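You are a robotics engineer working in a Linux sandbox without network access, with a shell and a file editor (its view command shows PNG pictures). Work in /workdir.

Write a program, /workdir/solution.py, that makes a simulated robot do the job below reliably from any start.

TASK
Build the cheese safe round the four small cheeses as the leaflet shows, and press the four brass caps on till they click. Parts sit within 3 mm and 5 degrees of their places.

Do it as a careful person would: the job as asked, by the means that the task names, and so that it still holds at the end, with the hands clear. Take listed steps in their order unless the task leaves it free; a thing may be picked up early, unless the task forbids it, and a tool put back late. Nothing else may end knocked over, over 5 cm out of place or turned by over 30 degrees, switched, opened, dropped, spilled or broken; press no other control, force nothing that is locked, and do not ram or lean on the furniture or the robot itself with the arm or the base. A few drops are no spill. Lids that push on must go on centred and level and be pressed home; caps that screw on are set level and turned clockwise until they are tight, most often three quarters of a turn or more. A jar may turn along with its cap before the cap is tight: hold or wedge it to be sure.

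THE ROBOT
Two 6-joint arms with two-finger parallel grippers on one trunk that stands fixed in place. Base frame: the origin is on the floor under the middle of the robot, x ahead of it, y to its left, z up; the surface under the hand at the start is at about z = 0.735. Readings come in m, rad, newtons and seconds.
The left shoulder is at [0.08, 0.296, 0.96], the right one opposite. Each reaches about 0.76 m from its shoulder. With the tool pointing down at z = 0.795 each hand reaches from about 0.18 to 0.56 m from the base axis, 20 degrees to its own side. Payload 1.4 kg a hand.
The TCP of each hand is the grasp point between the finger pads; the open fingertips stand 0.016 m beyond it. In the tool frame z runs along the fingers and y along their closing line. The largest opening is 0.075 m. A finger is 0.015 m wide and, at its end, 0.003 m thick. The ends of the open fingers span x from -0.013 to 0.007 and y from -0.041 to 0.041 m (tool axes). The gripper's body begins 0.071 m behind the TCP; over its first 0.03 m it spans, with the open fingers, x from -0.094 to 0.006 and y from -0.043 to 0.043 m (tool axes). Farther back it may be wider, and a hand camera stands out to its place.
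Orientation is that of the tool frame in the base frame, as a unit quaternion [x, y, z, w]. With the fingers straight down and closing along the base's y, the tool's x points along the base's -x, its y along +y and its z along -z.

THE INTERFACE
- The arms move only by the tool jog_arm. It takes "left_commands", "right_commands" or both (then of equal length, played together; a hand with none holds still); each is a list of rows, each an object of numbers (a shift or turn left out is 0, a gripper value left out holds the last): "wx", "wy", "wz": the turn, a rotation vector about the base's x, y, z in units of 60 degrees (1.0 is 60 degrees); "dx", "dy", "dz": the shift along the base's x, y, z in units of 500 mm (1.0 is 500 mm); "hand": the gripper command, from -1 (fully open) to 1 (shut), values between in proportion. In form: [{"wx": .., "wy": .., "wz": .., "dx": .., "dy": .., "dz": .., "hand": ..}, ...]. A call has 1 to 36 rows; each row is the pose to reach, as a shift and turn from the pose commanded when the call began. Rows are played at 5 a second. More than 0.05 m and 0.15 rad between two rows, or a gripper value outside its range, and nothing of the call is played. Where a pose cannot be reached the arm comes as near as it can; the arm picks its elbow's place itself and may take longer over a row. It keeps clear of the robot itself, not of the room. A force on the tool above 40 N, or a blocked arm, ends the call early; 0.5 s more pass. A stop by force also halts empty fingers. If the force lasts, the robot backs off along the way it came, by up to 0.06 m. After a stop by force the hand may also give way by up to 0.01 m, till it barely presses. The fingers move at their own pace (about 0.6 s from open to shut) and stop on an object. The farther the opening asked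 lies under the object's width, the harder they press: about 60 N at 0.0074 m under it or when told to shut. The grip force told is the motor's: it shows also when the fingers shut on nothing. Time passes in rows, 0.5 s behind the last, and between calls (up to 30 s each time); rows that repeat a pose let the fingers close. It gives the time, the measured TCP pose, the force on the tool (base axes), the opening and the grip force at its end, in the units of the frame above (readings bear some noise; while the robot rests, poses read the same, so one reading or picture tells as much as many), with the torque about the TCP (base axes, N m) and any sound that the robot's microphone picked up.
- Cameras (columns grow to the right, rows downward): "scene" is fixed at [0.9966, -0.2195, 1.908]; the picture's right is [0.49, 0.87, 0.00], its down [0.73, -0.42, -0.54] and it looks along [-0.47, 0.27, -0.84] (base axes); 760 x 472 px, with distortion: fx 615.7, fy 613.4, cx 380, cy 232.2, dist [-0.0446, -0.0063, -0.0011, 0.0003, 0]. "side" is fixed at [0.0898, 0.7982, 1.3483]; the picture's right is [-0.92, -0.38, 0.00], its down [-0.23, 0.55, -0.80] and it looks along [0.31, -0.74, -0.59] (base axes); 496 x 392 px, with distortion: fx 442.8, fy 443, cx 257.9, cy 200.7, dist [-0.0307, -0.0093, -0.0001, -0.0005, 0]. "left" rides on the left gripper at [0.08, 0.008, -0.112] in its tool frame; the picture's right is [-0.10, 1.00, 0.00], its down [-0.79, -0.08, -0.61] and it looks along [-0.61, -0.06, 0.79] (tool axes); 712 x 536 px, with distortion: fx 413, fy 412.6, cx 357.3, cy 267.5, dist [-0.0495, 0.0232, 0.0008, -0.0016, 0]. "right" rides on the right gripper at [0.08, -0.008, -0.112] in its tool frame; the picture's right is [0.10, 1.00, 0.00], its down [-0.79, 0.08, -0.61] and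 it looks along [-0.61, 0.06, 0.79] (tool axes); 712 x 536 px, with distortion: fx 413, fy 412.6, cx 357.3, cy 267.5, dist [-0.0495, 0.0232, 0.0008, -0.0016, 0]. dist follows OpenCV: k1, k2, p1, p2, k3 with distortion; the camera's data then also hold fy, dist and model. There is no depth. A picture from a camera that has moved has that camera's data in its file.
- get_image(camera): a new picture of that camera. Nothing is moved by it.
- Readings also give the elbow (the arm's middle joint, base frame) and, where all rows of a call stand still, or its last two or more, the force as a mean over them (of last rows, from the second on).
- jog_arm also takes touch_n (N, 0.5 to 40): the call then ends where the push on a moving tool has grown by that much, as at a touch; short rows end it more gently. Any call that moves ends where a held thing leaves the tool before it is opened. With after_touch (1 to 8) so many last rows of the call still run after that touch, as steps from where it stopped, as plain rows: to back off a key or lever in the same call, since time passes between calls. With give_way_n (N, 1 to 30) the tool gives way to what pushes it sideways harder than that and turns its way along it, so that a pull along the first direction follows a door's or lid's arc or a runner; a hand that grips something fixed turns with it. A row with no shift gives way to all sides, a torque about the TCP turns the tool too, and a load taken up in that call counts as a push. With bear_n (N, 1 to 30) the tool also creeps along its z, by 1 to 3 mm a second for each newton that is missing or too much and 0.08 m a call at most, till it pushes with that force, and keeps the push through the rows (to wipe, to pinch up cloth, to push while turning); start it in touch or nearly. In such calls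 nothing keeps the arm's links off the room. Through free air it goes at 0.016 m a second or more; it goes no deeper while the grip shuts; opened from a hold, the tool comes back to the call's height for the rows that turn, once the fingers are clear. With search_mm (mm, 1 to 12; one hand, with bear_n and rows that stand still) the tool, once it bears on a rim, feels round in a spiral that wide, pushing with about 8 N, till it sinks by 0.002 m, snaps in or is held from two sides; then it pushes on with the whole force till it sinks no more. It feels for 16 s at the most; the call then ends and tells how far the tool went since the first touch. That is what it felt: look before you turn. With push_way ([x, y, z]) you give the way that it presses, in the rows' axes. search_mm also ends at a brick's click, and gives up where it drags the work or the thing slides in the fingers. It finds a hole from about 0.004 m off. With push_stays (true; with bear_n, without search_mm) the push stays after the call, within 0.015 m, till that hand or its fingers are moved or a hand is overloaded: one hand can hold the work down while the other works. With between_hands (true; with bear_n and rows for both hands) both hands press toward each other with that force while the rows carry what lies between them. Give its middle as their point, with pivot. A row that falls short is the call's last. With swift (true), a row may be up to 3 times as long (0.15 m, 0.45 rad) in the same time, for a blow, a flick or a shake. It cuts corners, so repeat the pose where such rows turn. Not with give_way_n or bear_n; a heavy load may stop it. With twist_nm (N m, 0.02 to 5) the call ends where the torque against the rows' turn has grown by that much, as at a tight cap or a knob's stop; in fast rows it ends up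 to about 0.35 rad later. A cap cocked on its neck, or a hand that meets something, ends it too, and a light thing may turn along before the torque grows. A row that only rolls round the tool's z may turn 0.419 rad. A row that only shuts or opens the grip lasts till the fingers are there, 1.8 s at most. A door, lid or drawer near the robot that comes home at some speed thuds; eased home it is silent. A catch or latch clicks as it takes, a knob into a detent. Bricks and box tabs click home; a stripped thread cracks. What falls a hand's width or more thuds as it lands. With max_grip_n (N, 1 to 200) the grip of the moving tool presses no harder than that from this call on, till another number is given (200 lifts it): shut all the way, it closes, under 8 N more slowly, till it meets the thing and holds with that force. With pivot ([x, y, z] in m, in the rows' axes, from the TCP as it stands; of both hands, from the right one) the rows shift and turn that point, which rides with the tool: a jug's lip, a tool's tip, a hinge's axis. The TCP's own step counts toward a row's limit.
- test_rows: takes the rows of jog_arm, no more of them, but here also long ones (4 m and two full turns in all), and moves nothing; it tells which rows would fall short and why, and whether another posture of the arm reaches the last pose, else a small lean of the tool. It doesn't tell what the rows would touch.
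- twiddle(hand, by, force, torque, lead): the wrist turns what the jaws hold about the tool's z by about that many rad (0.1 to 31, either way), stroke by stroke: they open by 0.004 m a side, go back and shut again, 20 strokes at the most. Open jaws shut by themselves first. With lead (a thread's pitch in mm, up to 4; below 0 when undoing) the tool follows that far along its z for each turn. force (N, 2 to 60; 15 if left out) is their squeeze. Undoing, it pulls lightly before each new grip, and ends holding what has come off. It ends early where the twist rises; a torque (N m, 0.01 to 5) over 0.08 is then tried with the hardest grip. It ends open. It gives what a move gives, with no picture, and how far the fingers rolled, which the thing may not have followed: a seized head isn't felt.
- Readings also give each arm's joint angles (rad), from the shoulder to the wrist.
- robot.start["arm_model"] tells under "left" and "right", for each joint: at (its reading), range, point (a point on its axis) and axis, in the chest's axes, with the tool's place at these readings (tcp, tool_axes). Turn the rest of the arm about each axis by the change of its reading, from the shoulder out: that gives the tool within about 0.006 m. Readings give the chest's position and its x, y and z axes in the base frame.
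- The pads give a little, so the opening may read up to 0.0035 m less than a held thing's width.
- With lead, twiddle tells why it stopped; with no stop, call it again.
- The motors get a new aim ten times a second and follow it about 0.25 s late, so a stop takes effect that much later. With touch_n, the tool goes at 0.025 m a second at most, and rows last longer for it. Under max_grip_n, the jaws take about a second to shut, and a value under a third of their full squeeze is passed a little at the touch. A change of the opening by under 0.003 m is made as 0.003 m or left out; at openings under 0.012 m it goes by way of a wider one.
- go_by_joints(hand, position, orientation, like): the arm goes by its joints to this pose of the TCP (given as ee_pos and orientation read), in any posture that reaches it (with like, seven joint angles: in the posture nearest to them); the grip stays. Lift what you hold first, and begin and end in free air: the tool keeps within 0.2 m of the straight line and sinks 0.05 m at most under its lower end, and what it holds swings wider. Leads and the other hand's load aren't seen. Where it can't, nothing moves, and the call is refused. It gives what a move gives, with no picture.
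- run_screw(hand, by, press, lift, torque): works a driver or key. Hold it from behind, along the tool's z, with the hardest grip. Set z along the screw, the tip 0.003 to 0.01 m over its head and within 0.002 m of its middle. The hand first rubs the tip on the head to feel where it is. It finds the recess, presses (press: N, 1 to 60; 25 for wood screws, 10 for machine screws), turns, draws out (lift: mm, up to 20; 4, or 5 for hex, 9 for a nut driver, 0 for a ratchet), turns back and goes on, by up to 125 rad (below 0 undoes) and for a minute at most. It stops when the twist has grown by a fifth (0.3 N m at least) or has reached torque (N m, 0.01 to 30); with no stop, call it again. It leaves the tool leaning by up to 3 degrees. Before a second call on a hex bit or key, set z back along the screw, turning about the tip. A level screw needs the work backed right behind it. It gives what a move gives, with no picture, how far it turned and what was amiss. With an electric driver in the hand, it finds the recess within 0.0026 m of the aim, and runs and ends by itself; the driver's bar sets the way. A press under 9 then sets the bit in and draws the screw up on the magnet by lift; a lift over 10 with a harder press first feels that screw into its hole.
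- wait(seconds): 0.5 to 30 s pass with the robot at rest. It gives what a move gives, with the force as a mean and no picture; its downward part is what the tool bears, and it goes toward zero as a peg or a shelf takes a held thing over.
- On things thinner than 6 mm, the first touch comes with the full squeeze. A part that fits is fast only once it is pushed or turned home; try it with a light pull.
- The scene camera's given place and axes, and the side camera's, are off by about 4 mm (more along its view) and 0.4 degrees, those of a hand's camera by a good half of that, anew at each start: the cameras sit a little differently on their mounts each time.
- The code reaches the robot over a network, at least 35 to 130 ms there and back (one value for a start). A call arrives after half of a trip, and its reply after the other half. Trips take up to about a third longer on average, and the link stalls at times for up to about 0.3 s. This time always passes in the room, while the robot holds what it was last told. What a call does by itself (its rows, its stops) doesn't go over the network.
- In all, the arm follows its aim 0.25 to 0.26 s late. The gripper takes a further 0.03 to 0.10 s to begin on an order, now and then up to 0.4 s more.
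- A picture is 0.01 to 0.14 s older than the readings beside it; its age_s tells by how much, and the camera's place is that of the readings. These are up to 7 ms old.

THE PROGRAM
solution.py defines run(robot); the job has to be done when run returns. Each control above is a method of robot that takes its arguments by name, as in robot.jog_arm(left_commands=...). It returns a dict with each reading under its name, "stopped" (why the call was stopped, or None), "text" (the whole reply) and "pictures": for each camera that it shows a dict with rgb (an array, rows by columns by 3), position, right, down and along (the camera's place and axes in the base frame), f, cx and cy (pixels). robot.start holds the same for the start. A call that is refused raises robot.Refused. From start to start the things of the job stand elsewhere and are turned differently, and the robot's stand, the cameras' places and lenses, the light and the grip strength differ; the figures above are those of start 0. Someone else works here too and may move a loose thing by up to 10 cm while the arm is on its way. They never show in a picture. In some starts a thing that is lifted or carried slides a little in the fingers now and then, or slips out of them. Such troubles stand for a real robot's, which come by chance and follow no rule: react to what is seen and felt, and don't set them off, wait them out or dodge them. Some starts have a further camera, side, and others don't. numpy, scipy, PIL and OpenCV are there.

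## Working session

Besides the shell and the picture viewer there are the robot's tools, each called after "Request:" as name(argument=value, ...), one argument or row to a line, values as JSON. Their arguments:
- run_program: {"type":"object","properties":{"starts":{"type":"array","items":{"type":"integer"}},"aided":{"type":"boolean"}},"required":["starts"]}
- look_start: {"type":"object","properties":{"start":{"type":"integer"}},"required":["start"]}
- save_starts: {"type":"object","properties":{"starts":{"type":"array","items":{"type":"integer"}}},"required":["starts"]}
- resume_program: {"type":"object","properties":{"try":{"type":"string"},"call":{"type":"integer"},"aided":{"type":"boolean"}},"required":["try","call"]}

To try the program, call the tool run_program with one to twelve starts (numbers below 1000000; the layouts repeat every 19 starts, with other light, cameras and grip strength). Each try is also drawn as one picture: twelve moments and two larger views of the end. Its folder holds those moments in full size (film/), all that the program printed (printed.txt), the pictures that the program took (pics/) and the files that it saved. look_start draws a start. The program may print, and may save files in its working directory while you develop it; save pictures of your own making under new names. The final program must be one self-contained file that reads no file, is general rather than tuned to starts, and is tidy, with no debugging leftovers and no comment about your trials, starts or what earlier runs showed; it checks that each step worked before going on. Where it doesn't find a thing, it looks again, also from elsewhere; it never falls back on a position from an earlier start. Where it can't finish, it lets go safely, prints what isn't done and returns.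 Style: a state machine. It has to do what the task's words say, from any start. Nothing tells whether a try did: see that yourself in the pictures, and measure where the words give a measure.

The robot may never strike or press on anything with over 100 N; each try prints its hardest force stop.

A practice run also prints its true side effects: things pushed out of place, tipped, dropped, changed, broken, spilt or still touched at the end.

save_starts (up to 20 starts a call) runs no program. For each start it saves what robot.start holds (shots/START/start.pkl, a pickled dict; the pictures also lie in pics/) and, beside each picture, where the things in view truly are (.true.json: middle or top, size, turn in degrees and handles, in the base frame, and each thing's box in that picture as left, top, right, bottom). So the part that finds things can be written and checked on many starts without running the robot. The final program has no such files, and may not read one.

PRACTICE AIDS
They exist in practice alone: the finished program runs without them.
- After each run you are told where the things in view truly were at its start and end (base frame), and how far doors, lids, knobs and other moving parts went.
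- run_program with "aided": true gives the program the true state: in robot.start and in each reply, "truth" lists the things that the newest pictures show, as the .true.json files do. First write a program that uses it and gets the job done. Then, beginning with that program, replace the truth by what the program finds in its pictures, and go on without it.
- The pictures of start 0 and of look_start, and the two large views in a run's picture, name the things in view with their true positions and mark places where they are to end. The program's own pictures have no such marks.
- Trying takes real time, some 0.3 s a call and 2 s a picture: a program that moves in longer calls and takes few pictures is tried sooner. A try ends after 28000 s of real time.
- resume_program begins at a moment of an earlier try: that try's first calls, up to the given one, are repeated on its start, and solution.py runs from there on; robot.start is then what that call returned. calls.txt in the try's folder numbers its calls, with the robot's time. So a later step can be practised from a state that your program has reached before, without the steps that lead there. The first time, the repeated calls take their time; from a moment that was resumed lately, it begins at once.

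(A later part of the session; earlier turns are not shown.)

```bash
cd /workdir; cat src/75_plan*
```

```text
# ---------------------------------------------------------------- the places in the safe

def about_z(count):
    return pose(rz(np.arange(count) * 2 * np.pi / count))


class Place:
    """Where one part belongs: a pose on a thing that is there before it."""

    fall = 0.016            # a fall this deep counts as much as a tight grip

    def __init__(self, kind, carrier, at, turn=0.0):
        self.kind, self.carrier, self.thing, self.done = kind, carrier, None, False
        self.local = pose(rz(turn), np.array(at) * MM)
        self.turns = about_z({"panel": 2, "cheese": 24, "cap": 24}.get(kind, 4))
        self.entry = {"rack": RECESS, "cheese": 3, "post": SHOULDER, "panel": POST_TOP - SHOULDER, "roof": 23, "cap": 13}[kind] * MM
        self.proud = 0.008 * (kind == "cap")        # how high it may stand until it is pressed on
        self.shorts = np.array({"panel": (0, 8, 16, 24, 32), "cap": (0, 5)}.get(kind, (0,))) * MM

    def suits(self, offset):
        """Whether a part that is off the seat by this much sits in it."""
        tilt, sideways = np.linalg.norm(offset[3:5]), np.linalg.norm(offset[:2])
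        return sideways < 2.8 * MM and offset[2] < self.proud + 2.2 * MM and tilt < {"cheese": 4.5, "cap": 12}.get(self.kind, 2.2) * DEG

    def fill(self, thing, seat):
        self.thing, thing.home, self.done, base = thing, True, self.kind != "cap", self.carrier.thing
        if self.kind in ("post", "panel"):
            thing.reset(inv(base.T) @ seat, spread(0.3, 0.3), base)
            base.carry(base.members + [thing])

    def empty(self):
        self.carrier.thing.carry([t for t in self.carrier.thing.members if t is not self.thing])
        self.thing.home, self.thing, self.done = False, None, False

    def seats(self):
        """The poses in which the part is right. It first meets the safe by entry above them, and may be let go by shorts above."""
        T = self.carrier.thing.T if self.carrier.thing else self.carrier.seats()[0]
        return T @ self.local @ self.turns


class Station:
    """Free spots on the table, where a part is put down to be taken anew."""

    entry, shorts, fall = 0.0, np.array([1, 4, 7]) * MM, 0.003

    def __init__(self, poses):
        self.poses = poses

    def seats(self):
        return self.poses


def yard(things):
    """Spots on the bare table: under and between things that lie on it."""
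    feet = np.vstack([apply(t.T, (t.shape.high - 0.015) * np.c_[CORNERS, np.zeros(4)]) for t in things])
    sides, grid = ConvexHull(feet[:, :2]).equations, spots(np.arange(0.24, 0.7, 0.02), np.arange(-0.5, 0.5, 0.02), TABLE)
    return grid[(grid[:, :2] @ sides[:, :2].T + sides[:, 2]).max(1) < 0]


def places(base):
    """All places, step by step as the leaflet has them."""
    ground = Place("rack", None, (0, 0, 0))
    ground.thing = base
    rack = Place("rack", ground, (0, 0, BASE_TOP - RECESS))
    cheeses = [Place("cheese", rack, (*RING * c, DECK)) for c in CORNERS]
    posts = [Place("post", ground, (*SOCKET * c, BASE_TOP - SHOULDER)) for c in CORNERS]
    panels = [Place("panel", ground, (*SOCKET * (CORNERS[k - 1] + CORNERS[k]) / 2, BASE_TOP), (k + 1) * np.pi / 2)
              for k in range(4)]
    eaves = BASE_TOP - SHOULDER + POST_TOP
    roof = Place("roof", ground, (0, 0, eaves))
    caps = [Place("cap", ground, (*SOCKET * c, eaves + 10)) for c in CORNERS]
    return [[rack], cheeses, posts, panels, [roof], caps]


# ---------------------------------------------------------------- choosing a hand and a grip
# A grip is the tool's pose in the axes of a part. Its hold is that pose once the jaws have squared the part.

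LYING_CAP = pose(ry(np.pi / 2), (0, 0, 0.009))
HOVER = 0.028


class Handling:
    """How one kind of part is gripped; lengths come in mm."""

    def __init__(self, width, force, spare, lift, choices):
        self.width, self.force = width * MM, force
        self.wide, self.ajar = (width + 2 * spare) * MM, (width + 9) * MM       # the opening before and after the hold
        self.lift = lift * MM                                                   # straight up from where it stood
        self.grips, self.holds, self.costs = map(np.array, zip(*choices))


def upright_grips(turns, spots, tilts):
    for turn, (x, z, cost), tilt in itertools.product(about_z(turns), spots, tilts):
        grip = turn @ tool_pose((x * MM, 0, z * MM), 0, tilt * DEG)
        yield grip, grip, cost + (tilt / 45) ** 2


def lying_cap_grips(yaws, banks):
    """Across the cap or end to end, with the fingertips just off the table. The jaws may be askew to it, and banked."""
    tips = hand_balls(34)[hand_balls(34)[:, 2] > 0]
    for yaw, bank, tilt in itertools.product(yaws, banks, range(-40, 66, 5)):
        square = 90 * round(yaw / 90)
        T = pose(rx(bank * DEG) @ ry(-tilt * DEG) @ DOWN, (0, 0, 0.009)) @ shift(0, 0, -0.009)
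        low = placed(T, tips)
        T = moved(T, UP * max(0, 0.002 - (low[:, 2] - low[:, 3]).min()))
        held = T @ shift(0, apply(inv(T), (0, 0, 0.009))[1], 0)
        frames = [inv(LYING_CAP) @ pose(rz(a * DEG), (0.012 if square % 180 else 0.009, 0, 0)) for a in (yaw, square)]
        if bank == 0 or square % 180 == 0:
            yield frames[0] @ T, frames[1] @ held, (tilt / 60) ** 2 + (bank / 18) ** 2 + abs(yaw - square) / 20 + square % 180 / 90


HANDLING = {
    "rack": Handling(14, 60, 10, 35, upright_grips(24, [(0, 38, 0), (0, 43, 0.4)], range(-20, 66, 7))),
    "cheese": Handling(40.5, 2, 8, 35, upright_grips(24, [(0, 24, 0)], range(-30, 55, 7))),
    "post": Handling(22, 60, 9, 40, upright_grips(4, [(0, 105, 0), (0, 90, 0), (0, 72, 0.1), (0, 55, 0.4)], range(-20, 81, 10))),
    "panel": Handling(12, 60, 10, 35, upright_grips(2, [(x, 107, abs(x) / 30) for x in range(-40, 41, 20)], range(-30, 81, 10))),
    "roof": Handling(26, 60, 10, 35, upright_grips(24, [(0, 41, 0)], range(-20, 51, 10))),
    "cap": Handling(18, 60, 8, 35, upright_grips(24, [(0, 19, 0)], range(-20, 51, 10))),
    "lying cap": Handling(18, 60, 8, 35, lying_cap_grips((0, 180), (-12, 0, 12))),
    "far cap": Handling(18, 60, 9, 35, lying_cap_grips([a + b for a in range(0, 360, 90) for b in (-20, 0, 20)], range(-36, 37, 12))),
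}


def handling(kind, T, roughly=False):
    """How to grip a part that lies at T; roughly, if it only has to get to another spot on the table."""
    if kind == "cap" and lean(T) > 1:
        return HANDLING["far cap" if roughly else "lying cap"]
    return HANDLING[kind]


def awkwardness(arm, T, opening, ignore=(), need=1.5 * MM):
    """For tool poses: nought if easy, more near the joints' limits and near things, infinite if impossible."""
    q, spare = arm.joints_for(T, 2)
    cost, ok = np.full(len(T), np.inf), spare > 0.05
    if ok.any():
        gap = arm.room(q[ok], opening, False, (arm.other, *ignore), 0.025)
        tight = (np.clip(0.01 - gap, 0, 1) / 0.007) ** 2 + (0.025 - gap) * 15
        cost[ok] = np.where(gap > need, tight, np.inf) + (np.clip(0.35 - spare[ok], 0, 1) / 0.2) ** 2 + 0.1 * q[ok, 4] ** 2
    return cost


def along(arm, T, heights, opening, ignore=(), cost=0.0):
    """The mean awkwardness at these heights above tool poses, added to a cost."""
    flat, cost = T.reshape(-1, 4, 4), (np.zeros(T.shape[:-2]) + cost).ravel()
    for height in heights:
        ok = np.isfinite(cost)
        if ok.any():
            cost[ok] += awkwardness(arm, moved(flat[ok], UP * height), opening, ignore) / len(heights)
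    return cost.reshape(T.shape[:-2])


def cost_to_take(arm, thing, how, T, ks=slice(None)):
    """For a part at each of the poses T, the cost of taking it with each grip."""
    return along(arm, T[..., None, :, :] @ how.grips[ks], (0, how.lift + 0.015), how.wide, [thing], how.costs[ks])


def cost_to_put(arm, thing, how, place, ks, bias=0.0):
    """For each grip: the cost of the easiest seat, which one that is, and how far above it the hand lets go."""
    seats = place.seats()
    T, tilt = seats[:, None] @ how.holds[ks], lean(seats[0] @ how.holds[ks] @ pose(DOWN))
    above = along(arm, T, (place.entry + HOVER, max(place.entry, place.shorts[-1])), how.ajar, [thing], bias + 0.3 * tilt ** 2)
    cost = np.vstack([along(arm, T, [short], how.ajar, [thing], above) + short / place.fall for short in place.shorts])
    best = cost.argmin(0)
    return cost.min(0), best % len(seats), place.shorts[best // len(seats)]


def easiest(cost, count):
    return np.argsort(cost)[:min(count, np.isfinite(cost).sum())]


class Move:
    """The easiest way to take one of some things to a place; with some whim, another good one."""

    def __init__(self, cell, things, place, bias=0.0, whim=0.0):
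        self.cost, self.place, self.origin = np.inf, place, None
        for thing, arm in itertools.product(things, cell.arms.values()):
            how = handling(thing.kind, thing.T, isinstance(place, Station))
            take = cost_to_take(arm, thing, how, thing.T) + cell.rng.uniform(0, whim, len(how.grips))
            ks = easiest(take, 100)
            if len(ks):
                put, turns, shorts = cost_to_put(arm, thing, how, place, ks, bias)
                k = np.argmin(take[ks] + put)
                if take[ks[k]] + put[k] < self.cost:
                    self.cost, self.thing, self.arm, self.how = take[ks[k]] + put[k], thing, arm, how
                    self.grip, self.hold, self.turn, self.short = how.grips[ks[k]], how.holds[ks[k]], turns[k], shorts[k]


def can_take(cell, thing):
    how = handling(thing.kind, thing.T, True)
    return min(cost_to_take(arm, thing, how, thing.T).min() for arm in cell.arms.values()) < 6


def detour(cell, thing, goals, before, yard):
    """The move to a free spot in the yard from which a thing gets best to a goal, once the places before are filled."""
    rest, yaws = (LYING_CAP, 18) if thing.kind == "cap" and lean(thing.T) > 1 else (np.eye(4), 1)
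    middle = apply(rest, thing.shape.middle) * (1, 1, 0)
    room = clearance(np.c_[yard + UP * 0.005, 0 * yard[:, 0]][:, None], cell.obstacles([thing]), 0.2)
    free = yard[room > thing.shape.radius + 0.017]
    if not len(free):
        return Move(cell, [], None)
    free = free[cell.rng.permutation(len(free))[:40]]
    poses = (pose(None, free)[:, None] @ about_z(yaws) @ moved(rest, -middle)).reshape(-1, 4, 4)
    how, onward = handling(thing.kind, rest), np.full(len(poses), np.inf)
    with cell.when_filled(before):
        for arm in cell.arms.values():
            put = np.min([cost_to_put(arm, thing, how, goal, slice(None))[0] for goal in goals], 0)
            ks = easiest(put + how.costs, 14)
            if len(ks):
                onward = np.minimum(onward, (cost_to_take(arm, thing, how, poses, ks) + put[ks]).min(1))
    best = easiest(onward, 60)
    return Move(cell, [thing] if len(best) else [], Station(poses[best]), onward[best, None])
```

```bash
cd /workdir; cat src/80_build*
```

```text
# ---------------------------------------------------------------- the job

MOST_MISHAPS, MOST_ROUNDS = 30, 5
TONGUE, PITCH = np.array([0.0635, 0, 0]), 5 * DEG


class Builder:
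    """The state machine: each state is a method that does one step, checks it and returns the next state."""

    def __init__(self, cell):
        self.cell, self.steps, self.yard, self.eyes = cell, [], None, []
        self.move = self.arm = self.thing = self.how = None
        self.resume = self.overview             # the state that goes on after a mishap
        self.mishaps = self.retries = self.rounds = 0

    def run(self):
        state = self.begin
        while state:
            try:
                state = state()
            except Trouble as trouble:
                print("mishap:", trouble)
                self.mishaps, self.retries = self.mishaps + 1, self.retries + 1
                state = self.recover if self.mishaps < MOST_MISHAPS else self.give_up

    # -- finding the parts

    def begin(self):
        """Takes stock in the first pictures."""
        cell = self.cell
        for name in SIDES:
            cell.see_fingers(cell.lenses[name])
        for name in sorted(cell.lenses, key=lambda name: (name in SIDES, name)):
            cell.scan(cell.lenses[name])
        return self.overview

    def overview(self):
        """With both arms out of the way, the fixed cameras look for what is missing; each hand's camera finds its bearings."""
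        cell, self.rounds = self.cell, self.rounds + 1
        if self.rounds > MOST_ROUNDS:
            return self.give_up
        self.resume, cell.decoys, cell.unseen[:] = self.survey, [], True
        for arm in cell.arms.values():
            arm.rest()
        for name in cell.lenses:
            if name not in SIDES:
                cell.scan(cell.snap(name))
        for arm, base in itertools.product(cell.arms.values(), cell.known("base")):
            cell.glance(base.middle, base, [arm])
        return self.survey

    def survey(self):
        """The hands' cameras look closely at what is only guessed, and all over the table for what is missing."""
        cell, self.resume = self.cell, self.survey
        guessed = [t for t in cell.known() if not t.sure]
        if guessed:
            cell.check(guessed[0])
        elif len(cell.known()) < len(cell.things) and cell.unseen.any():
            k = np.argmin(np.linalg.norm(PATCHES - cell.last_loss, axis=1) + 9 * ~cell.unseen)
            cell.unseen[k] = False
            cell.glance(PATCHES[k])
        elif self.steps:
            return self.choose
        elif len(cell.known()) < len(cell.things) and self.rounds < 2 or len(cell.known("base", "rack", "roof")) < 3:
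            return self.overview
        else:
            self.steps, self.yard = places(cell.known("base")[0]), yard(cell.known("roof", "rack"))
            return self.choose
        return self.survey

    # -- choosing

    def choose(self):
        """Picks the next move of the leaflet's next step."""
        self.resume = self.choose
        for place in self.steps[-1]:
            if place.thing and not place.done:
                self.thing = place.thing
                return self.clinch
        at = next((k for k, step in enumerate(self.steps) if not all(place.done for place in step)), None)
        if at is None:
            return self.finish
        self.move = move = self.early_move(at) or self.next_move(at)
        if move is None:
            return self.overview
        self.arm, self.thing, self.how = move.arm, move.thing, move.how
        note("move", self.thing.kind, self.arm.side, round(move.cost, 1), self.thing.T[:3, 3], self.seat()[:3, 3], type(move.place).__name__, "tilt", round(lean(self.thing.T @ move.grip @ pose(DOWN)) / DEG), round(lean(self.seat() @ move.hold @ pose(DOWN)) / DEG), move.grip[:3, 3] / MM, move.short)
        return self.reach

    def loose(self, kind):
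        return [t for t in self.cell.known(kind) if not t.home]

    def early_move(self, at):
        """A part that the growing safe would put out of reach is fetched before."""
        for k in range(at + 1, len(self.steps)):
            before = sum(self.steps[:k], [])
            for thing in self.loose(self.steps[k][0].kind):
                if thing.kind in ("cheese", "cap") and not thing.handy:
                    with self.cell.when_filled(before):
                        thing.handy = can_take(self.cell, thing)
                    move = None if thing.handy else detour(self.cell, thing, self.steps[k], before, self.yard)
                    if move and np.isfinite(move.cost):
                        return move
        return None

    def next_move(self, at):
        """A part that sits askew in a place is set again first. Else the hardest open place gets the part that suits it best.
        Where no part can go straight there, one goes by way of another place or of a spot on the table."""
        cell, step, kind, whim = self.cell, self.steps[at], self.steps[at][0].kind, 0.7 * self.retries
        free = [place for place in step if not place.thing]
        askew = [Move(cell, [t], place, whim=whim) for place in free for t in self.loose(kind)
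                 if np.linalg.norm((t.T - place.seats()[0])[:2, 3]) < 0.025]
        moves = askew or [Move(cell, self.loose(kind), place, whim=whim) for place in free]
        if kind in ("post", "panel") and self.loose(kind):
            moves = [m if np.isfinite(m.cost) else Move(cell, [p.thing for p in step if p.thing], m.place) for m in moves]
        good = [m for m in moves if np.isfinite(m.cost)]
        if good:
            return max(good, key=lambda m: (m.thing.home, m.cost))
        for thing in self.loose(kind) if kind not in ("post", "panel") else ():
            move = detour(cell, thing, free, [], self.yard)
            if np.isfinite(move.cost):
                return move
        return None

    # -- taking a part

    def approach(self, grip):
        """Brings the hand, opened just enough, above a grip."""
        arm, how = self.arm, self.how
        if how.wide < arm.opening:
            arm.grip(how.wide)
        arm.go(moved(self.thing.T @ grip, UP * (how.lift + 0.015)))
        if how.wide > arm.opening + 0.002:
            arm.grip(how.wide)

    def reach(self):
        """From above the part, makes sure that it is still where it was."""
        cell, arm, thing, before = self.cell, self.arm, self.thing, self.thing.T
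        self.approach(self.move.grip)
        picture = cell.snap(arm.side)
        if thing.kind == "cap" and thing.T[2, 3] < TABLE + 0.02:
            thing.sure = False
            cell.scan(picture)
        elif cell.study(picture, thing).get(thing) is False and not thing.home:
            thing.sure = False
            cell.scan(picture)
        way, turn = apart(before @ self.move.grip, thing.T @ self.move.grip)
        note("reach", thing.known, thing.sure, round(way / MM, 1), round(turn / DEG, 1))
        if not (thing.known and thing.sure):
            return self.survey
        return self.grasp if way < 0.008 and turn < 12 * DEG else self.choose

    def close_in(self, grip):
        arm, thing = self.arm, self.thing
        arm.line(moved(thing.T @ grip, UP * 0.007))
        self.cell.look(arm.side, thing)
        miss = arm.settle(thing.T @ grip, np.zeros(3), 1.5 * MM, 3, 0.7)
        arm.grip(0, self.how.force)
        note("grasp miss", miss / MM, "opening", round(arm.opening / MM, 1), arm.squeeze)
        if not self.holding():
            thing.loosen(thing.play(3))
            raise Trouble("missed the " + thing.kind)

    def holding(self):
        return -0.005 < self.arm.opening - self.how.width < 0.008

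    def grasp(self):
        arm, thing, how, move = self.arm, self.thing, self.how, self.move
        self.close_in(move.grip)
        for place in sum(self.steps, []):
            if place.thing is thing:
                place.empty()
        move.origin = thing.T
        thing.hand_to(arm)
        arm.held, thing.shape = thing, SHAPES.get("shaded " + thing.kind, thing.shape)
        thing.local = inv(move.hold) @ move.grip @ thing.local
        thing.local[1, 3] -= apply(thing.local, move.hold[:3, 3])[1]
        thing.loosen(thing.play(1.2) + spread(0.3, 0.8))
        self.resume = self.set_down if isinstance(move.place, Station) else self.carry
        arm.line(moved(arm.T, UP * how.lift), 0.008)
        self.cell.look(arm.side, thing)
        note("in hand", pose_step(thing.local @ move.hold) * U)
        return self.resume

    # -- putting a part

    def seat(self):
        return self.move.place.seats()[self.move.turn]

    def tool_at(self, height):
        """Where the tool is when its load is this high above the seat."""
        return moved(self.seat(), UP * height) @ inv(self.thing.local)

    def offset(self):
        return pose_step(inv(self.seat()) @ self.thing.T)

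    def height(self, point=(0, 0, 0)):
        """How high a point of the part is above the seat."""
        return apply(inv(self.seat()) @ self.thing.T, point)[2]

    def sight_load(self, *cameras):
        """Looks how the part lies to its carrier. Tells whether any camera found it."""
        seen = []
        for camera in cameras:
            seen.append(self.cell.look(camera, self.thing, self.move.place.carrier.thing).get(self.thing))
            note("   offset", self.offset() * U, true_error(self))
        return any(seen)

    def let_go(self, opening):
        arm, thing = self.arm, self.thing
        arm.grip(opening, self.how.force)
        thing.hand_to(None)
        arm.held, arm.claims = None, []

    def set_down(self):
        """Puts the load on the table, and looks how it has come to lie."""
        cell, arm, thing = self.cell, self.arm, self.thing
        T = moved(self.seat(), UP * self.move.short) @ self.move.hold
        arm.go(moved(T, UP * HOVER))
        cell.look(arm.side, thing)
        arm.line(T, 0.008)
        arm.settle(T, np.zeros(3), 3 * MM, 1, 0.7)
        self.let_go(self.how.wide)
        cell.lose(thing)
        self.resume = self.survey
        arm.line(moved(arm.T, UP * 0.05))
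        cell.scan(cell.snap(arm.side))
        return self.survey

    def carry(self):
        """Brings the load above its place, and the other hand to where its camera sees both."""
        arm, thing, place = self.arm, self.thing, self.move.place
        arm.go(self.tool_at(place.entry + HOVER))
        thing.loosen(thing.play(0.5))
        self.sight_load(arm.side)
        arm.line(self.tool_at(place.entry + 0.014))
        arm.claims = [arm.joints_for(self.tool_at(h))[0] for h in (place.entry / 2, 0)]
        spot = self.seat()[:3, 3] + UP * (place.entry + 0.01)
        self.eyes = [arm.other.side] * self.cell.watch(arm.other, thing, place.carrier.thing, spot, self.retries > 0) + [arm.side]
        if not self.sight_load(*self.eyes):
            raise Trouble("lost sight of the " + thing.kind)
        return {"rack": self.tuck, "post": self.tuck, "panel": self.slot_in}.get(thing.kind, self.lower)

    def push(self, T, point, force):
        return self.arm.pushing(self.arm.joints_for(T)[0], apply(T, point), force)

    def tuck(self):
        """A square foot into a square hole: tilted, one corner dips in, slides into the hole's corner, and the rest follows."""
        arm, thing, seat = self.arm, self.thing, self.seat()
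        half, tilt, dip = {"post": (6, 10 * DEG, -0.001), "rack": (55.5, 7 * DEG, -0.007)}[thing.kind]

        def at(corner, height, back, tilt):
            low, way = np.r_[corner * half * MM, 0], unit(np.r_[corner, 0])
            T = pose(rot(np.cross(UP, way) * tilt), low - way * back + UP * (self.move.place.entry + height))
            return seat @ T @ pose(None, -low) @ inv(thing.local)

        costs = awkwardness(arm, np.array([at(c, 0, 0, tilt) for c in CORNERS]), self.how.width, [thing], -1)
        corner = CORNERS[np.argmin(costs + self.cell.rng.uniform(0, 0.3 + self.retries, 4))]
        tip, way = apply(thing.local, np.r_[corner * half * MM, 0]), seat[:3, :3] @ unit(np.r_[corner, 0])
        arm.line(at(corner, 0.006, 0.0045, tilt))
        arm.settle(at(corner, 0.006, 0.0045, tilt), tip, 1.2 * MM, 3, 0.7)
        arm.steer(self.push(at(corner, dip, 0.0045, tilt), tip, -3 * UP), step=0.004)
        arm.jiggle(self.push(at(corner, dip, 0, tilt), tip, 3 * way - 3.5 * UP), 0.5)
        note("slide", self.offset() * U, arm.force)
        arm.steer(self.push(at(corner, min(dip, -0.003), 0, 0), tip, 1.5 * way - 5 * UP), step=0.006)
        note("right", self.offset() * U, arm.force)
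        return self.press_home

    def dip(self, aim, point, within, depth):
        """Lines a point of the load up just above where it lies at the pose aim (given from the seat), and lets it sink."""
        arm, thing = self.arm, self.thing
        for _ in range(5):
            tip = apply(thing.local, point)
            start = arm.nodded(arm.joints_for(self.seat() @ aim @ inv(thing.local))[0], tip, -0.005)
            arm.settle(arm.frames(start)[-1], tip, 0.6 * within, 4, 0.7)
            self.sight_load(*self.eyes)
            tip, height = apply(thing.local, point), self.height(point) - apply(aim, point)[2]
            miss = apply(inv(self.seat()) @ arm.frames(arm.nodded(arm.q, tip, height))[-1], tip) - apply(aim, point)
            note("miss", miss / MM, round(height / MM, 1))
            if np.linalg.norm(miss[:2]) < within:
                break
        arm.steer(arm.nodded(arm.joints_for_reported(arm.aim), tip, height + depth), step=0.003)
        note("nod", (apply(inv(self.seat()) @ thing.T, point) - apply(aim, point)) / MM, arm.force)

    def lower(self):
        within = {"cheese": 1.8, "roof": 1.5, "cap": 1.3}[self.thing.kind] * MM
        self.dip(shift(0, 0, self.move.place.entry), np.zeros(3), within, 0.007)
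        return self.press_home

    def slot_in(self):
        """A panel goes in tilted: first one tongue, then the other, each a little clear of its groove's floor."""
        arm, thing, entry = self.arm, self.thing, self.move.place.entry

        def aim(low, end):
            return pose(ry(low * PITCH), end * (TONGUE - (0.0017, 0, 0)) + UP * entry) @ pose(None, -end * TONGUE)

        tools = np.array([self.seat() @ aim(low, low) @ inv(thing.local) for low in (1, -1)])
        low = (1, -1)[np.argmin(awkwardness(arm, tools, self.how.width, [thing], -1) + self.cell.rng.uniform(0, 0.3 + self.retries, 2))]
        for end in (low, -low):
            self.dip(aim(low, end), end * TONGUE, 1.1 * MM, 0.009)
            if self.height(end * TONGUE) > entry - 0.004:
                arm.jiggle(self.push(moved(self.seat() @ aim(low, end), -0.006 * UP) @ inv(thing.local), apply(thing.local, end * TONGUE), -UP), 0.7)
                note("jiggle", self.height(end * TONGUE) / MM, arm.force)
            if self.height(end * TONGUE) > entry - 0.003:
                raise Trouble("the panel rests on a post")
        arm.jiggle(arm.joints_for(self.tool_at(entry - 0.02))[0], 0.4)
        note("level", self.offset() * U, arm.force)
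        arm.line(self.tool_at(self.move.short + 0.004), 0.008)
        return self.press_home

    def press_home(self):
        arm, thing, short = self.arm, self.thing, self.move.short
        force = {"cheese": 1.5, "cap": 2, "panel": 4}.get(thing.kind, 7) * (short == 0)
        arm.jiggle(self.push(self.tool_at(short), thing.local[:3, 3], -force * UP), 0.6)
        note("press", self.offset() * U, arm.force)
        arm.steer(arm.joints_for(self.tool_at(max(short, self.height())))[0], step=0.008)
        thing.loosen(thing.play(1))
        self.sight_load(*self.eyes)
        if self.height() > short + self.move.place.proud + 0.004:
            raise Trouble("the " + thing.kind + " did not go down")
        return self.release

    def release(self):
        self.let_go(self.how.ajar)
        self.resume = self.inspect
        self.arm.line(moved(self.arm.T, UP * 0.04))
        return self.inspect

    def inspect(self):
        """Looks, from new sides if need be, whether the part sits in its place."""
        cell, thing, place, carrier = self.cell, self.thing, self.move.place, self.move.place.carrier.thing
        high = (self.move.short + place.proud) / 2
        thing.reset(inv(carrier.T) @ moved(self.seat(), UP * high), spread(np.array([1.5, 1.5, 1.5 + high / MM]), 2), carrier)
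        seen = self.sight_load(*self.eyes)
        for arm in (self.arm, self.arm.other):
            if not (seen and place.suits(self.offset())) and cell.watch(arm, thing, carrier, thing.middle, True):
                seen = self.sight_load(arm.side) or seen
        if not seen:
            cell.lose(thing)
            return self.survey
        if place.suits(self.offset()):
            place.fill(thing, self.seat())
            self.retries = 0
            return self.choose
        self.resume = self.choose
        raise Trouble("the " + thing.kind + " sits askew")

    def clinch(self):
        """Takes a cap anew from above, and presses harder and harder until it clicks."""
        cell, thing, self.how = self.cell, self.thing, HANDLING["cap"]
        costs = {arm: cost_to_take(arm, thing, self.how, thing.T) + self.how.costs for arm in cell.arms.values()}
        costs = {arm: cost + cell.rng.uniform(0, self.retries, len(cost)) for arm, cost in costs.items()}
        self.arm = arm = min(costs, key=lambda arm: costs[arm].min())
        grip = self.how.grips[costs[arm].argmin()]
        note("clinch", arm.side, costs[arm].min(), lean(grip @ pose(DOWN)) / DEG)
        self.approach(grip)
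        cell.look(arm.side, thing)
        self.close_in(grip)
        q, arm.clicked = arm.q, False
        for force in (8, 14, 20, 26, 31):
            arm.steer(arm.pushing(q, thing.T[:3, 3], -force * UP), step=0.012)
            note("clinch", force, (arm.T - arm.frames(q)[-1])[:3, 3] / MM, arm.force, arm.clicked)
            if arm.clicked:
                break
        self.move.place.done = arm.clicked
        arm.steer(arm.q, step=0.015)
        arm.grip(self.how.ajar)
        arm.line(moved(arm.T, UP * 0.04))
        thing.loosen(spread(np.array([0.5, 0.5, 3]), 1))
        self.sight_load(arm.side)
        if not arm.clicked:
            raise Trouble("the cap did not click")
        return self.choose

    # -- mishaps and the end

    def recover(self):
        """The hand backs off. A load that it still holds is tried again; one that is gone is sought."""
        arm, thing = self.arm, self.thing
        for each in self.cell.arms.values():
            each.claims = []
            if not each.aim_known:
                each.set_aim()
        if arm is None:
            return self.resume
        over = arm.held and np.linalg.norm(self.offset()[:2]) < 0.03
        if arm.held and not self.holding():
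            thing.hand_to(None)
            arm.held, self.resume = None, self.inspect if over and isinstance(self.move.place, Place) else self.survey
            if self.resume == self.survey:
                self.cell.misplace(thing, self.move.origin)
        if arm.held:
            thing.loosen(thing.play(2))
        elif arm.opening < self.how.ajar - 0.003:
            arm.grip(self.how.ajar)
        rise = self.move.place.entry + 0.02 - self.height() if over else 0.03 * (arm.room(arm.q[None], ignore=[arm.other])[0] < 0.01)
        if rise > 0:
            arm.line(moved(arm.T, UP * rise), 0.008)
        if self.retries > 1:
            arm.other.rest()
        return self.resume

    def give_up(self):
        """Lays down what is held."""
        arm = self.arm
        with contextlib.suppress(Trouble):
            if arm and arm.held:
                self.recover()
        if arm and arm.held:
            spare = self.yard[np.argsort(-clearance(np.c_[self.yard, 0 * self.yard[:, 0]][:, None], self.cell.obstacles(), 0.3))]
            for T in (pose(None, spare[:12])[:, None] @ about_z(8)).reshape(-1, 4, 4):
                with contextlib.suppress(Trouble):
                    lowest = apply(T, arm.held.shape.balls[:, :3])[:, 2].min()
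                    tool = moved(T, UP * (TABLE + 0.002 - lowest)) @ inv(arm.held.local)
                    arm.go(moved(tool, UP * HOVER))
                    arm.line(tool, 0.008)
                    self.let_go(self.how.wide)
                    break
        return self.finish

    def finish(self):
        """Takes the hands away, and tells what is not done."""
        for arm in self.cell.arms.values():
            with contextlib.suppress(Trouble):
                arm.rest()
        left = collections.Counter(place.kind for place in sum(self.steps or places(None), []) if not place.done)
        print("Not done: " + ", ".join(f"{count} x {kind}" for kind, count in left.items()) if left else "The cheese safe is built.")


def run(robot):
    Builder(Cell(robot)).run()
```

```bash
cd /workdir; cat dev/rig.py dev/fake.py dev/t.py dev/ed.py dev/lg.sh dev/show.py dev/err.py; cat solution.py; ls; ls tries 2>/dev/null | tail -20
```

```text
# development rig: loads the sources, adds logging, state files and truth helpers
exec(open('/workdir/dev/load.py').read()); exec(open('/workdir/dev/truth.py').read())
import copy
U=np.array([1e3]*3+[1/DEG]*3)
np.set_printoptions(precision=2,suppress=True,linewidth=220)
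_log=open('log.txt','w') if '/runs/' in os.getcwd() or not os.getcwd().endswith('workdir') else sys.stdout
CALLS=[0]
def log(*a): print('[%d]'%CALLS[0],*a,file=_log,flush=True)
class Counted:
    def __init__(s,r,n=0): s.r=r; s.start=r.start; s.Refused=r.Refused; CALLS[0]=n; s.last=r.start
    def __getattr__(s,k):
        f=getattr(s.r,k)
        def g(**kw):
            out=f(**kw); CALLS[0]+=1; s.last=out; return out
        return g
def add_thing(cell,k,T,cov):
    th=next(t for t in cell.things if t.kind==k and not t.known); th.reset(T,cov); th.known=th.sure=True; cell.chart(); return th
def seed_from_truth(cell):
    for t in cell.robot.start['truth']:
        k,T=true_pose(t)
        if k:
            tilt=0.05 if k in('base','roof','rack') else 1.0 if t['tilt']==0 else 12
            A=adjoint(shift(0,0,.013*(k=='cheese')))
            add_thing(cell,k,T,A@spread(np.array([.5,.5,.3]),np.array([tilt,tilt,.01 if k in('cheese','cap') else .5]))@A.T)
ALLSHAPES=list(SHAPES.values())+[c.shape for v in CLUES.values() for c in v]
def state_of(cell):
    nodes=cell.belief.nodes; S=[]
    for n in nodes:
        d={k:(('node',nodes.index(v)) if any(v is m for m in nodes) else v) for k,v in n.__dict__.items() if k not in('belief','cell','shape','reply','members','whole')}
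        if hasattr(n,'members'): d['members']=[nodes.index(m) for m in n.members]
        if hasattr(n,'shape'): d['shape']=ALLSHAPES.index(n.shape)
        S.append((type(n).__name__,d))
    return dict(cov=cell.belief.cov,nodes=S,cameras={k:nodes.index(v) for k,v in cell.cameras.items()},things=[nodes.index(t) for t in cell.things],call=CALLS[0],more={k:v for k,v in cell.__dict__.items() if k in('decoys','unseen','last_loss')})
def cell_from(st,robot=None):
    cell=Cell.__new__(Cell); cell.robot=robot; cell.belief=B=Belief(); cell.rng=np.random.default_rng(0); B.cov=st['cov'].copy()
    B.nodes=[globals()[c].__new__(globals()[c]) for c,d in st['nodes']]
    for n,(c,d) in zip(B.nodes,st['nodes']):
        n.belief=B
        for k,v in d.items(): setattr(n,k,B.nodes[v[1]] if isinstance(v,tuple) and len(v)==2 and isinstance(v[0],str) and v[0]=='node' else v.copy() if isinstance(v,np.ndarray) else v)
        if c=='Arm': n.cell=cell
        if c=='Thing': n.handy=d.get('handy',False); n.shape=ALLSHAPES[n.shape]
    for n in B.nodes:
        if isinstance(n,Thing): n.glances=getattr(n,'glances',0); M=[B.nodes[i] for i in getattr(n,'members',[])]; n.members=[]; n.whole=None; M and n.carry(M)
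        if isinstance(n,Arm): n.clicked=False
    cell.last_loss=PATCHES.mean(0)
    cell.arms={n.side:n for n in B.nodes if isinstance(n,Arm)}; cell.left,cell.right=cell.arms['left'],cell.arms['right']
    cell.cameras={k:B.nodes[i] for k,i in st['cameras'].items()}; cell.things=[B.nodes[i] for i in st['things']]
    cell.__dict__.update(copy.deepcopy(st['more'])); cell.imagined=[]; cell.chart(); lenses(cell)
    return cell
def save(cell,name,**extra): pickle.dump(dict(state_of(cell),extra=extra),open(name,'wb'))
def name_of(cell,t): return '%s%d'%(t.kind,[u for u in cell.things if u.kind==t.kind].index(t))
_snap,_match,_study=Cell.snap,Cell.match,Cell.study
FITS=[]
def snap(cell,cam):
    reply=cell.robot.get_image(camera=cam); data=reply['pictures'][cam]; cell.pic=Picture(cam,data); cell.truth=reply.get('truth')
    if _log is not sys.stdout: save(cell,'s%04d.pkl'%CALLS[0],cam=cam,truth=cell.truth,data={k:(cv2.imencode('.png',v)[1] if k=='rgb' else v) for k,v in data.items()})
    return cell.pic
def match(cell,pic,t,more=0):
    f=_match(cell,pic,t,more); FITS.append((t,f,pose_step(inv(cell.belief.relative(cell.cameras[pic.camera],t)[0])@f.T)*U)); return f
def study(cell,pic,*wanted):
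    FITS.clear(); t0=time.process_time(); seen=_study(cell,pic,*wanted); cam=pic.camera
    log('look',cam,'%.1fs'%(time.process_time()-t0),' | '.join('%s%s n%d s%.2f x%.0f d%.1f,%.1f,%.1f r%.1f'%('' if seen.get(t) else '!',name_of(cell,t),f.count,f.share,f.surprise,*d[:3],np.linalg.norm(d[3:])) for t,f,d in FITS))
    im=cv2.resize(pic.rgb.astype(np.uint8),None,fx=1.5,fy=1.5,interpolation=cv2.INTER_CUBIC)
    for t,f in {t:f for t,f,d in FITS}.items(): drawfit(pic,f,im,1.5)
    cell.overlay=im
    if _log is not sys.stdout: cv2.imwrite('l%04d.jpg'%CALLS[0],im[:,:,::-1])
    return seen
Cell.snap,Cell.match,Cell.study=snap,match,study
def replay(path):
    st=pickle.load(open(path,'rb')); cell=cell_from(st); d=dict(st['extra']['data']); d['rgb']=cv2.imdecode(d['rgb'],1)
    class R:
        def get_image(s,camera): return {'pictures':{camera:d}}
    cell.robot=R(); return cell,st['extra']['cam']
def resume(robot,path):
    st=pickle.load(open(glob.glob('/workdir/runs/'+path)[0],'rb')); return cell_from(st,Counted(robot,st['call'])),st['extra']
note=log
def lenses(cell):
    st=pickle.load(open('/workdir/shots/0/start.pkl','rb')); cell.lenses={k:Picture(k,v) for k,v in st['pictures'].items()}
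def save_builder(b,state):
    cell=b.cell; ix=lambda t: None if t is None else cell.things.index(t); P=sum(b.steps,[]) if b.steps else []
    d={k:v for k,v in b.__dict__.items() if k not in('cell','steps','move','arm','thing','how','glances','resume')}
    H=lambda h:[k for k in HANDLING if HANDLING[k] is h][0]
    m=None if not b.move else {k:(v.side if k=='arm' else ix(v) if k=='thing' else H(v) if k=='how' else (P.index(v) if v in P else v.poses) if k=='place' else v) for k,v in b.move.__dict__.items()}
    save(cell,'b%04d.pkl'%CALLS[0],state=state.__name__,placed=[ix(p.thing) for p in P],done=[p.done for p in P],resume=b.resume.__name__,now=(b.arm and b.arm.side,ix(b.thing),b.how and H(b.how)),move=m,rest=d)
def load_builder(robot,path):
    cell,ex=resume(robot,path); b=Builder(cell); b.__dict__.update(ex['rest']); b.steps=places(cell.known('base')[0]) if ex['placed'] else []; P=sum(b.steps or [],[])
    for p,i in zip(P,ex['placed']): p.thing=None if i is None else cell.things[i]
    for p,d in zip(P,ex.get('done',[])): p.done=d
    if 'done' not in ex:
        for p in P:
            if p.thing: p.fill(p.thing,min(p.seats(),key=lambda T:apart(T,p.thing.T)[1]))
    b.resume=getattr(b,ex.get('resume','choose'))
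    if ex['move']:
        b.move=m=Move.__new__(Move); m.__dict__.update(ex['move']); m.arm=b.arm=cell.arms[m.arm]; m.thing=b.thing=cell.things[m.thing]
        m.place=P[m.place] if isinstance(m.place,int) else Station(m.place); m.how=b.how=HANDLING[m.how]
    if ex.get('now') and ex['now'][0]: b.arm,b.thing,b.how=cell.arms[ex['now'][0]],cell.things[ex['now'][1]],HANDLING[ex['now'][2]]
    return b,getattr(b,ex['state'])
def true_error(b):
    "error of the estimated part against its carrier, in the seat's axes (aided runs)"
    tr=getattr(b.cell,'truth',None); t=b.thing; base=b.cell.known('base')[0]
    if not tr: return ''
    B=[u for u in tr if 'base' in u['name']]; M=[u for u in tr if t.kind in u['name']]
    if not B or not M: return ''
    Bt=true_pose(B[0])[1]; Bt=min(Bt@about_z(4),key=lambda T:apart(T,base.T)[1]); E=Bt@inv(base.T)@t.T; u=min(M,key=lambda u:np.linalg.norm(u['centre']-E[:3,3]))
    d=(apply(E,(0,0,u['size'][2]/2))-u['centre'])@(Bt@inv(base.T)@b.seat())[:3,:3]/MM
    if np.linalg.norm(d)>40: return ''
    return 'ERR %.1f %.1f %.1f yaw %.1f tilt %.1f/%.1f'%(*d,wrap(heading(E[:3,0])-u['yaw']*DEG,np.pi/2)/DEG*(t.kind not in('cheese','cap')),lean(E)/DEG,u['tilt'])
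def drive(b,state,stop=lambda b,s:False,most=8):
    while state:
        save_builder(b,state); log('==',state.__name__)
        if stop(b,state): return
        try: state=state()
        except Trouble as e:
            log('TROUBLE',e); print('TROUBLE',CALLS[0],e); b.mishaps+=1; b.retries+=1; state=b.recover if b.mishaps<most else None
def compare(cell,n):
    D=layout(n%19); out=[]; B=cell.known('base')
    for k,c in KIT.items():
        K=cell.known(k)
        if len(K)<c: out.append('MISS %s x%d'%(k,c-len(K)))
        out+=['UNSURE '+k for t in K if not t.sure]
        for T in D.get(k,[]):
            if not K: continue
            m=SHAPES[k].middle; t=min(K,key=lambda t:np.linalg.norm(apply(t.T,m)-apply(T,m))); d=apply(t.T,m)-apply(T,m)
            if B: d-=(B[0].T[:3,3]-D['base'][0][:3,3])*[1,1,0]
            e=np.linalg.norm(d)*1000
            a=np.degrees(np.arccos(np.clip(t.T[:3,2]@T[:3,2],-1,1))) if k=='cap' else abs(lean(t.T)/DEG-[u['tilt'] for u in things_of(n%19) if 'cheese' in u['name'] and np.linalg.norm(u['centre']-apply(T,m))<.005][0]) if k=='cheese' else abs(wrap(heading(t.T[:3,0])-heading(T[:3,0]),np.pi if k in('rack','panel') else np.pi/2))/DEG
            if e>5 or a>(8 if k in('cap','cheese') else 2): out.append('%s e%.0f a%.0f'%(k,e,a))
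    return out
def which(cell):
    B=cell.known('base')[0].T[:2,3]; R=cell.known('roof')[0].T[:2,3]
    return min(range(19),key=lambda n:np.linalg.norm(layout(n)['base'][0][:2,3]-B)+np.linalg.norm(layout(n)['roof'][0][:2,3]-R))
_call=Arm.call
def spy(arm,control,**kw):
    r=_call(arm,control,**kw); arm.cell.last_truth=r.get('truth')
    if r.get('heard'): log('HEARD',r['heard'])
    return r
Arm.call=spy
# kinematic stand-in robot: perfect arms, no pictures
class Fake:
    class Refused(Exception): pass
    def __init__(s,n):
        s.start=pickle.load(open(f'/workdir/shots/{n}/start.pkl','rb')); s.start['truth']=things_of(n)
        s.C={k:Chain(Belief(),k,np.zeros(6)) for k in SIDES}
        s.T={k:pose(Rotation.from_quat(s.start[k+'_orientation']).as_matrix(),s.start[k+'_ee_pos']) for k in SIDES}; s.op={k:.075 for k in SIDES}; s.width=lambda k:0; s.rows=0
    def reply(s):
        r=dict(stopped=None,text='click',pictures={})
        for k in SIDES:
            q=s.C[k].joints_for_reported(s.T[k]); T=s.C[k].reported(q); q=q*(np.ones(6) if k=='right' else np.array([-1,1,1,1,-1,-1]))+[0,0,0,0,np.pi/2,0]
            r.update({k+'_joint angles':list(np.insert(q,2,0)),k+'_ee_pos':T[:3,3],k+'_orientation':Rotation.from_matrix(T[:3,:3]).as_quat(),k+'_opening':s.op[k],k+'_grasp_force':0,k+'_wrist_force':[0,0,0]})
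        return r
    def get_image(s,camera): return dict(pictures={camera:s.start['pictures'][camera]})
    def go_by_joints(s,hand,position,orientation): s.T[hand]=pose(Rotation.from_quat(orientation).as_matrix(),position); return s.reply()
    def jog_arm(s,**kw):
        for k in SIDES:
            rows=kw.get(k+'_commands')
            if not rows: continue
            assert len(rows)<=36; T0=last=s.T[k]; s.rows+=len(rows)
            for r in rows:
                T=pose(rot(np.array([r['wx'],r['wy'],r['wz']])*60*DEG)@T0[:3,:3],T0[:3,3]+np.array([r['dx'],r['dy'],r['dz']])*.5); a,b=apart(last,T); last=T
                if a>.05 or b>.15: raise s.Refused('step %.3f %.3f'%(a,b))
                if 'hand' in r: s.op[k]=(1-r['hand'])/2*.075 if r['hand']<.99 else s.width(k)
            s.T[k]=last
        return s.reply()
def fixtures(cell):
    P=np.array([t.T[:3,3] for t in cell.known('post')]); d=P[P[:,1].argmax()]-P[P[:,1].argmin()]
    add_thing(cell,'stand',pose(rz(heading(d)),(*P.mean(0)[:2],TABLE)),spread(3,.3))
    P=np.array([t.T[:3,3] for t in cell.known('panel')]); d=P[P[:,0].argmax()]-P[P[:,0].argmin()]
    add_thing(cell,'holder',pose(rz(heading(d)),(*P.mean(0)[:2],TABLE)),spread(3,.3))
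def blind():
    Cell.look=lambda cell,cam,*w:{t:True for t in w}
def staged(n):
    "a cell for layout n with everything known: fixed cameras for leaflet and caps, truth for the rest"
    import gc; FITS.clear(); gc.collect()
    p='/workdir/dev/cells/%d.pkl'%n
    if not os.path.exists(p):
        cell=Cell(Counted(Fake(n))); truth=cell.robot.start['truth']; cell.robot.start['truth']=[t for t in truth if 'cap' not in t['name']]
        seed_from_truth(cell); fixtures(cell)
        for m in (n,n+19):
            c=Cell(Counted(Fake(m))); Builder(c).begin()
            for k in('leaflet','cap'):
                for t in c.known(k):
                    T=moved(t.T,(cell.known('base')[0].T[:3,3]-c.known('base')[0].T[:3,3])*[1,1,0])
                    if len(cell.known(k))<KIT[k] and all(np.linalg.norm(u.T[:3,3]-T[:3,3])>.035 for u in cell.known(k)) and (k!='leaflet' or abs(heading(T[:3,0]))<.15):
                        if k=='cap': T=pose(rz(heading(T[:3,2]))@ry(np.pi/2),(*T[:2,3],TABLE+.009))
                        add_thing(cell,k,T,spread(1,1))
        os.makedirs('/workdir/dev/cells',exist_ok=True); pickle.dump(state_of(cell),open(p,'wb'))
    F=Fake(n); cell=cell_from(pickle.load(open(p,'rb')),Counted(F)); return cell,F
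exec(open('/workdir/dev/rig.py').read()); exec(open('/workdir/dev/fake.py').read()); save=lambda *a,**k:0
n=int(sys.argv[1]); cell,F=staged(n); b=Builder(cell); b.steps=places(cell.known('base')[0]); b.yard=yard(cell.known('roof','rack')); F.width=lambda k:b.how.width
for t in cell.known('cap'):
    if t.middle[1]>.45: t.known=False
Cell.study=lambda cell,cam,*w:{t:True for t in w}
def scan(cell,pic):
    t=b.thing
    if not t.known and t.kind=='cap': t.local=pose(rz(heading(t.T[:3,2])),(*t.T[:2,3],TABLE))@LYING_CAP
    t.known=t.sure=True; cell.unseen[:]=False
Cell.scan=scan
if len(sys.argv)<3: note=lambda *a:log(*a) if a[0]=='move' else 0; _l=log; log=lambda *a:0 if a[0]=='==' else _l(*a)
t0=time.time(); drive(b,b.choose); print(time.time()-t0,F.rows,CALLS)
def sub(p,*pairs):
    p='/workdir/src/'+p if '/' not in p else p
    s=open(p).read()
    for a,b in pairs:
        assert s.count(a)==1,(p,a,s.count(a)); s=s.replace(a,b)
    open(p,'w').write(s)
def block(p,a,b,new):
    p='/workdir/src/'+p if '/' not in p else p
    s=open(p).read(); i=s.index(a); j=len(s) if b is None else s.index(b,i+1); open(p,'w').write(s[:i]+new+s[j:])
#!/bin/bash
# lg.sh [run] : short log of a run
d=/workdir/runs/$1; [ -d $d ] || d=$(ls -d /workdir/runs/${1}* | tail -1); echo $d
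python3 - "$d" "${2:-0}" "${3:-99999}" <<'PY'
import sys,re
for l in open(sys.argv[1]+'/log.txt'):
    m=re.match(r'\[(\d+)\]',l)
    if m and not int(sys.argv[2])<=int(m[1])<=int(sys.argv[3]): continue
    if ' look ' in l: l=re.sub(r' n\d+ s0?([\d.]+) x(\d+) d\S+ r\S+',lambda m:' '+m[1]+('x'+m[2] if int(m[2])>9 else ''),l).replace(' | ',' ')
    print(re.sub(r'  +',' ',l.rstrip())[:170])
PY
tail -4 $d/printed.txt
import sys,glob,cv2,numpy as np
# show.py RUN n n n ... : sheet of look overlays
d=sorted(glob.glob('/workdir/runs/%s*'%sys.argv[1]),key=lambda s:(s.endswith(sys.argv[1]),s))[-1]; ims=[]
for n in sys.argv[2:]:
    im=cv2.imread('%s/l%04d.jpg'%(d,int(n))); im=cv2.resize(im,(800,602),interpolation=cv2.INTER_AREA); cv2.putText(im,n,(5,20),0,.7,(0,255,255),2); ims.append(im)
c=1 if len(ims)==1 else 2 if len(ims)<5 else 3
while len(ims)%c: ims.append(ims[0]*0)
S=np.vstack([np.hstack(ims[i:i+c]) for i in range(0,len(ims),c)]); s=min(1,1500/S.shape[1])
cv2.imwrite('/workdir/v/a.png',cv2.resize(S,None,fx=s,fy=s,interpolation=cv2.INTER_AREA))
import sys,re,glob,numpy as np,collections
# vision errors (aided logs) while lining up, by kind
S=collections.defaultdict(list)
for f in glob.glob('/workdir/runs/%s*/log.txt'%sys.argv[1]):
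    kind=state=last=None
    for l in open(f):
        w=l.split()
        if len(w)>2 and w[1]=='move': kind=w[2]
        if len(w)>2 and w[1]=='==': state=w[2]
        m=re.search(r'ERR (\S+) (\S+) (\S+) yaw (\S+) tilt (\S+)/(\S+)',l)
        if m: last=[float(x) for x in m.groups()]
        if last and len(w)>1 and (w[1]=='miss' or w[1]=='==' and w[2]=='tuck'): S[kind].append(last); last=None
for k,v in S.items():
    A=np.array(v); A[:,4]-=A[:,5]; A=A[:,:5]; print(k,len(A),'mean',A.mean(0).round(1),'rms',np.sqrt((A**2).mean(0)).round(1),'max',np.abs(A).max(0).round(1))
exec(open('/workdir/dev/rig.py').read())
def run(robot):
    b,state=load_builder(robot,'023_start0/b0572.pkl')
    drive(b,state,stop=lambda b,s:s==b.clinch,most=1)
    cell,thing,arm=b.cell,b.thing,b.arm; b.how=how=HANDLING['cap']
    cap=lambda:[(u['centre'],u['tilt']) for u in cell.last_truth if 'cap' in u['name']]
    log([u for u in cell.last_truth if 'cap' in u['name']])
    cost=cost_to_take(arm,thing,how,thing.T)+how.costs; grip=how.grips[cost.argmin()]
    b.approach(grip); cell.look(arm.side,thing); b.close_in(grip); q=arm.q
    for force in (8,14,20,26,31):
        arm.steer(arm.pushing(q,thing.T[:3,3],-force*UP),step=0.012)
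        log('push',force,(arm.T-arm.frames(q)[-1])[:3,3]/MM,pose_step(inv(arm.frames(q)[-1])@arm.T)[3:]/DEG,arm.force,cap())
        arm.play([arm.aim]*10); log('waited',arm.force,cap())
        arm.steer(q,step=0.015); log('relaxed',arm.force,cap())
        arm.grip(how.ajar); log('opened',cap())
        arm.settle(thing.T@grip,np.zeros(3),1.5*MM,2,0.7); arm.grip(0,60); q=arm.q; log('shut',arm.opening,cap())
    cell.look('right',thing)
dev
pics
runs
shots
solution.py
src
start0
v
```

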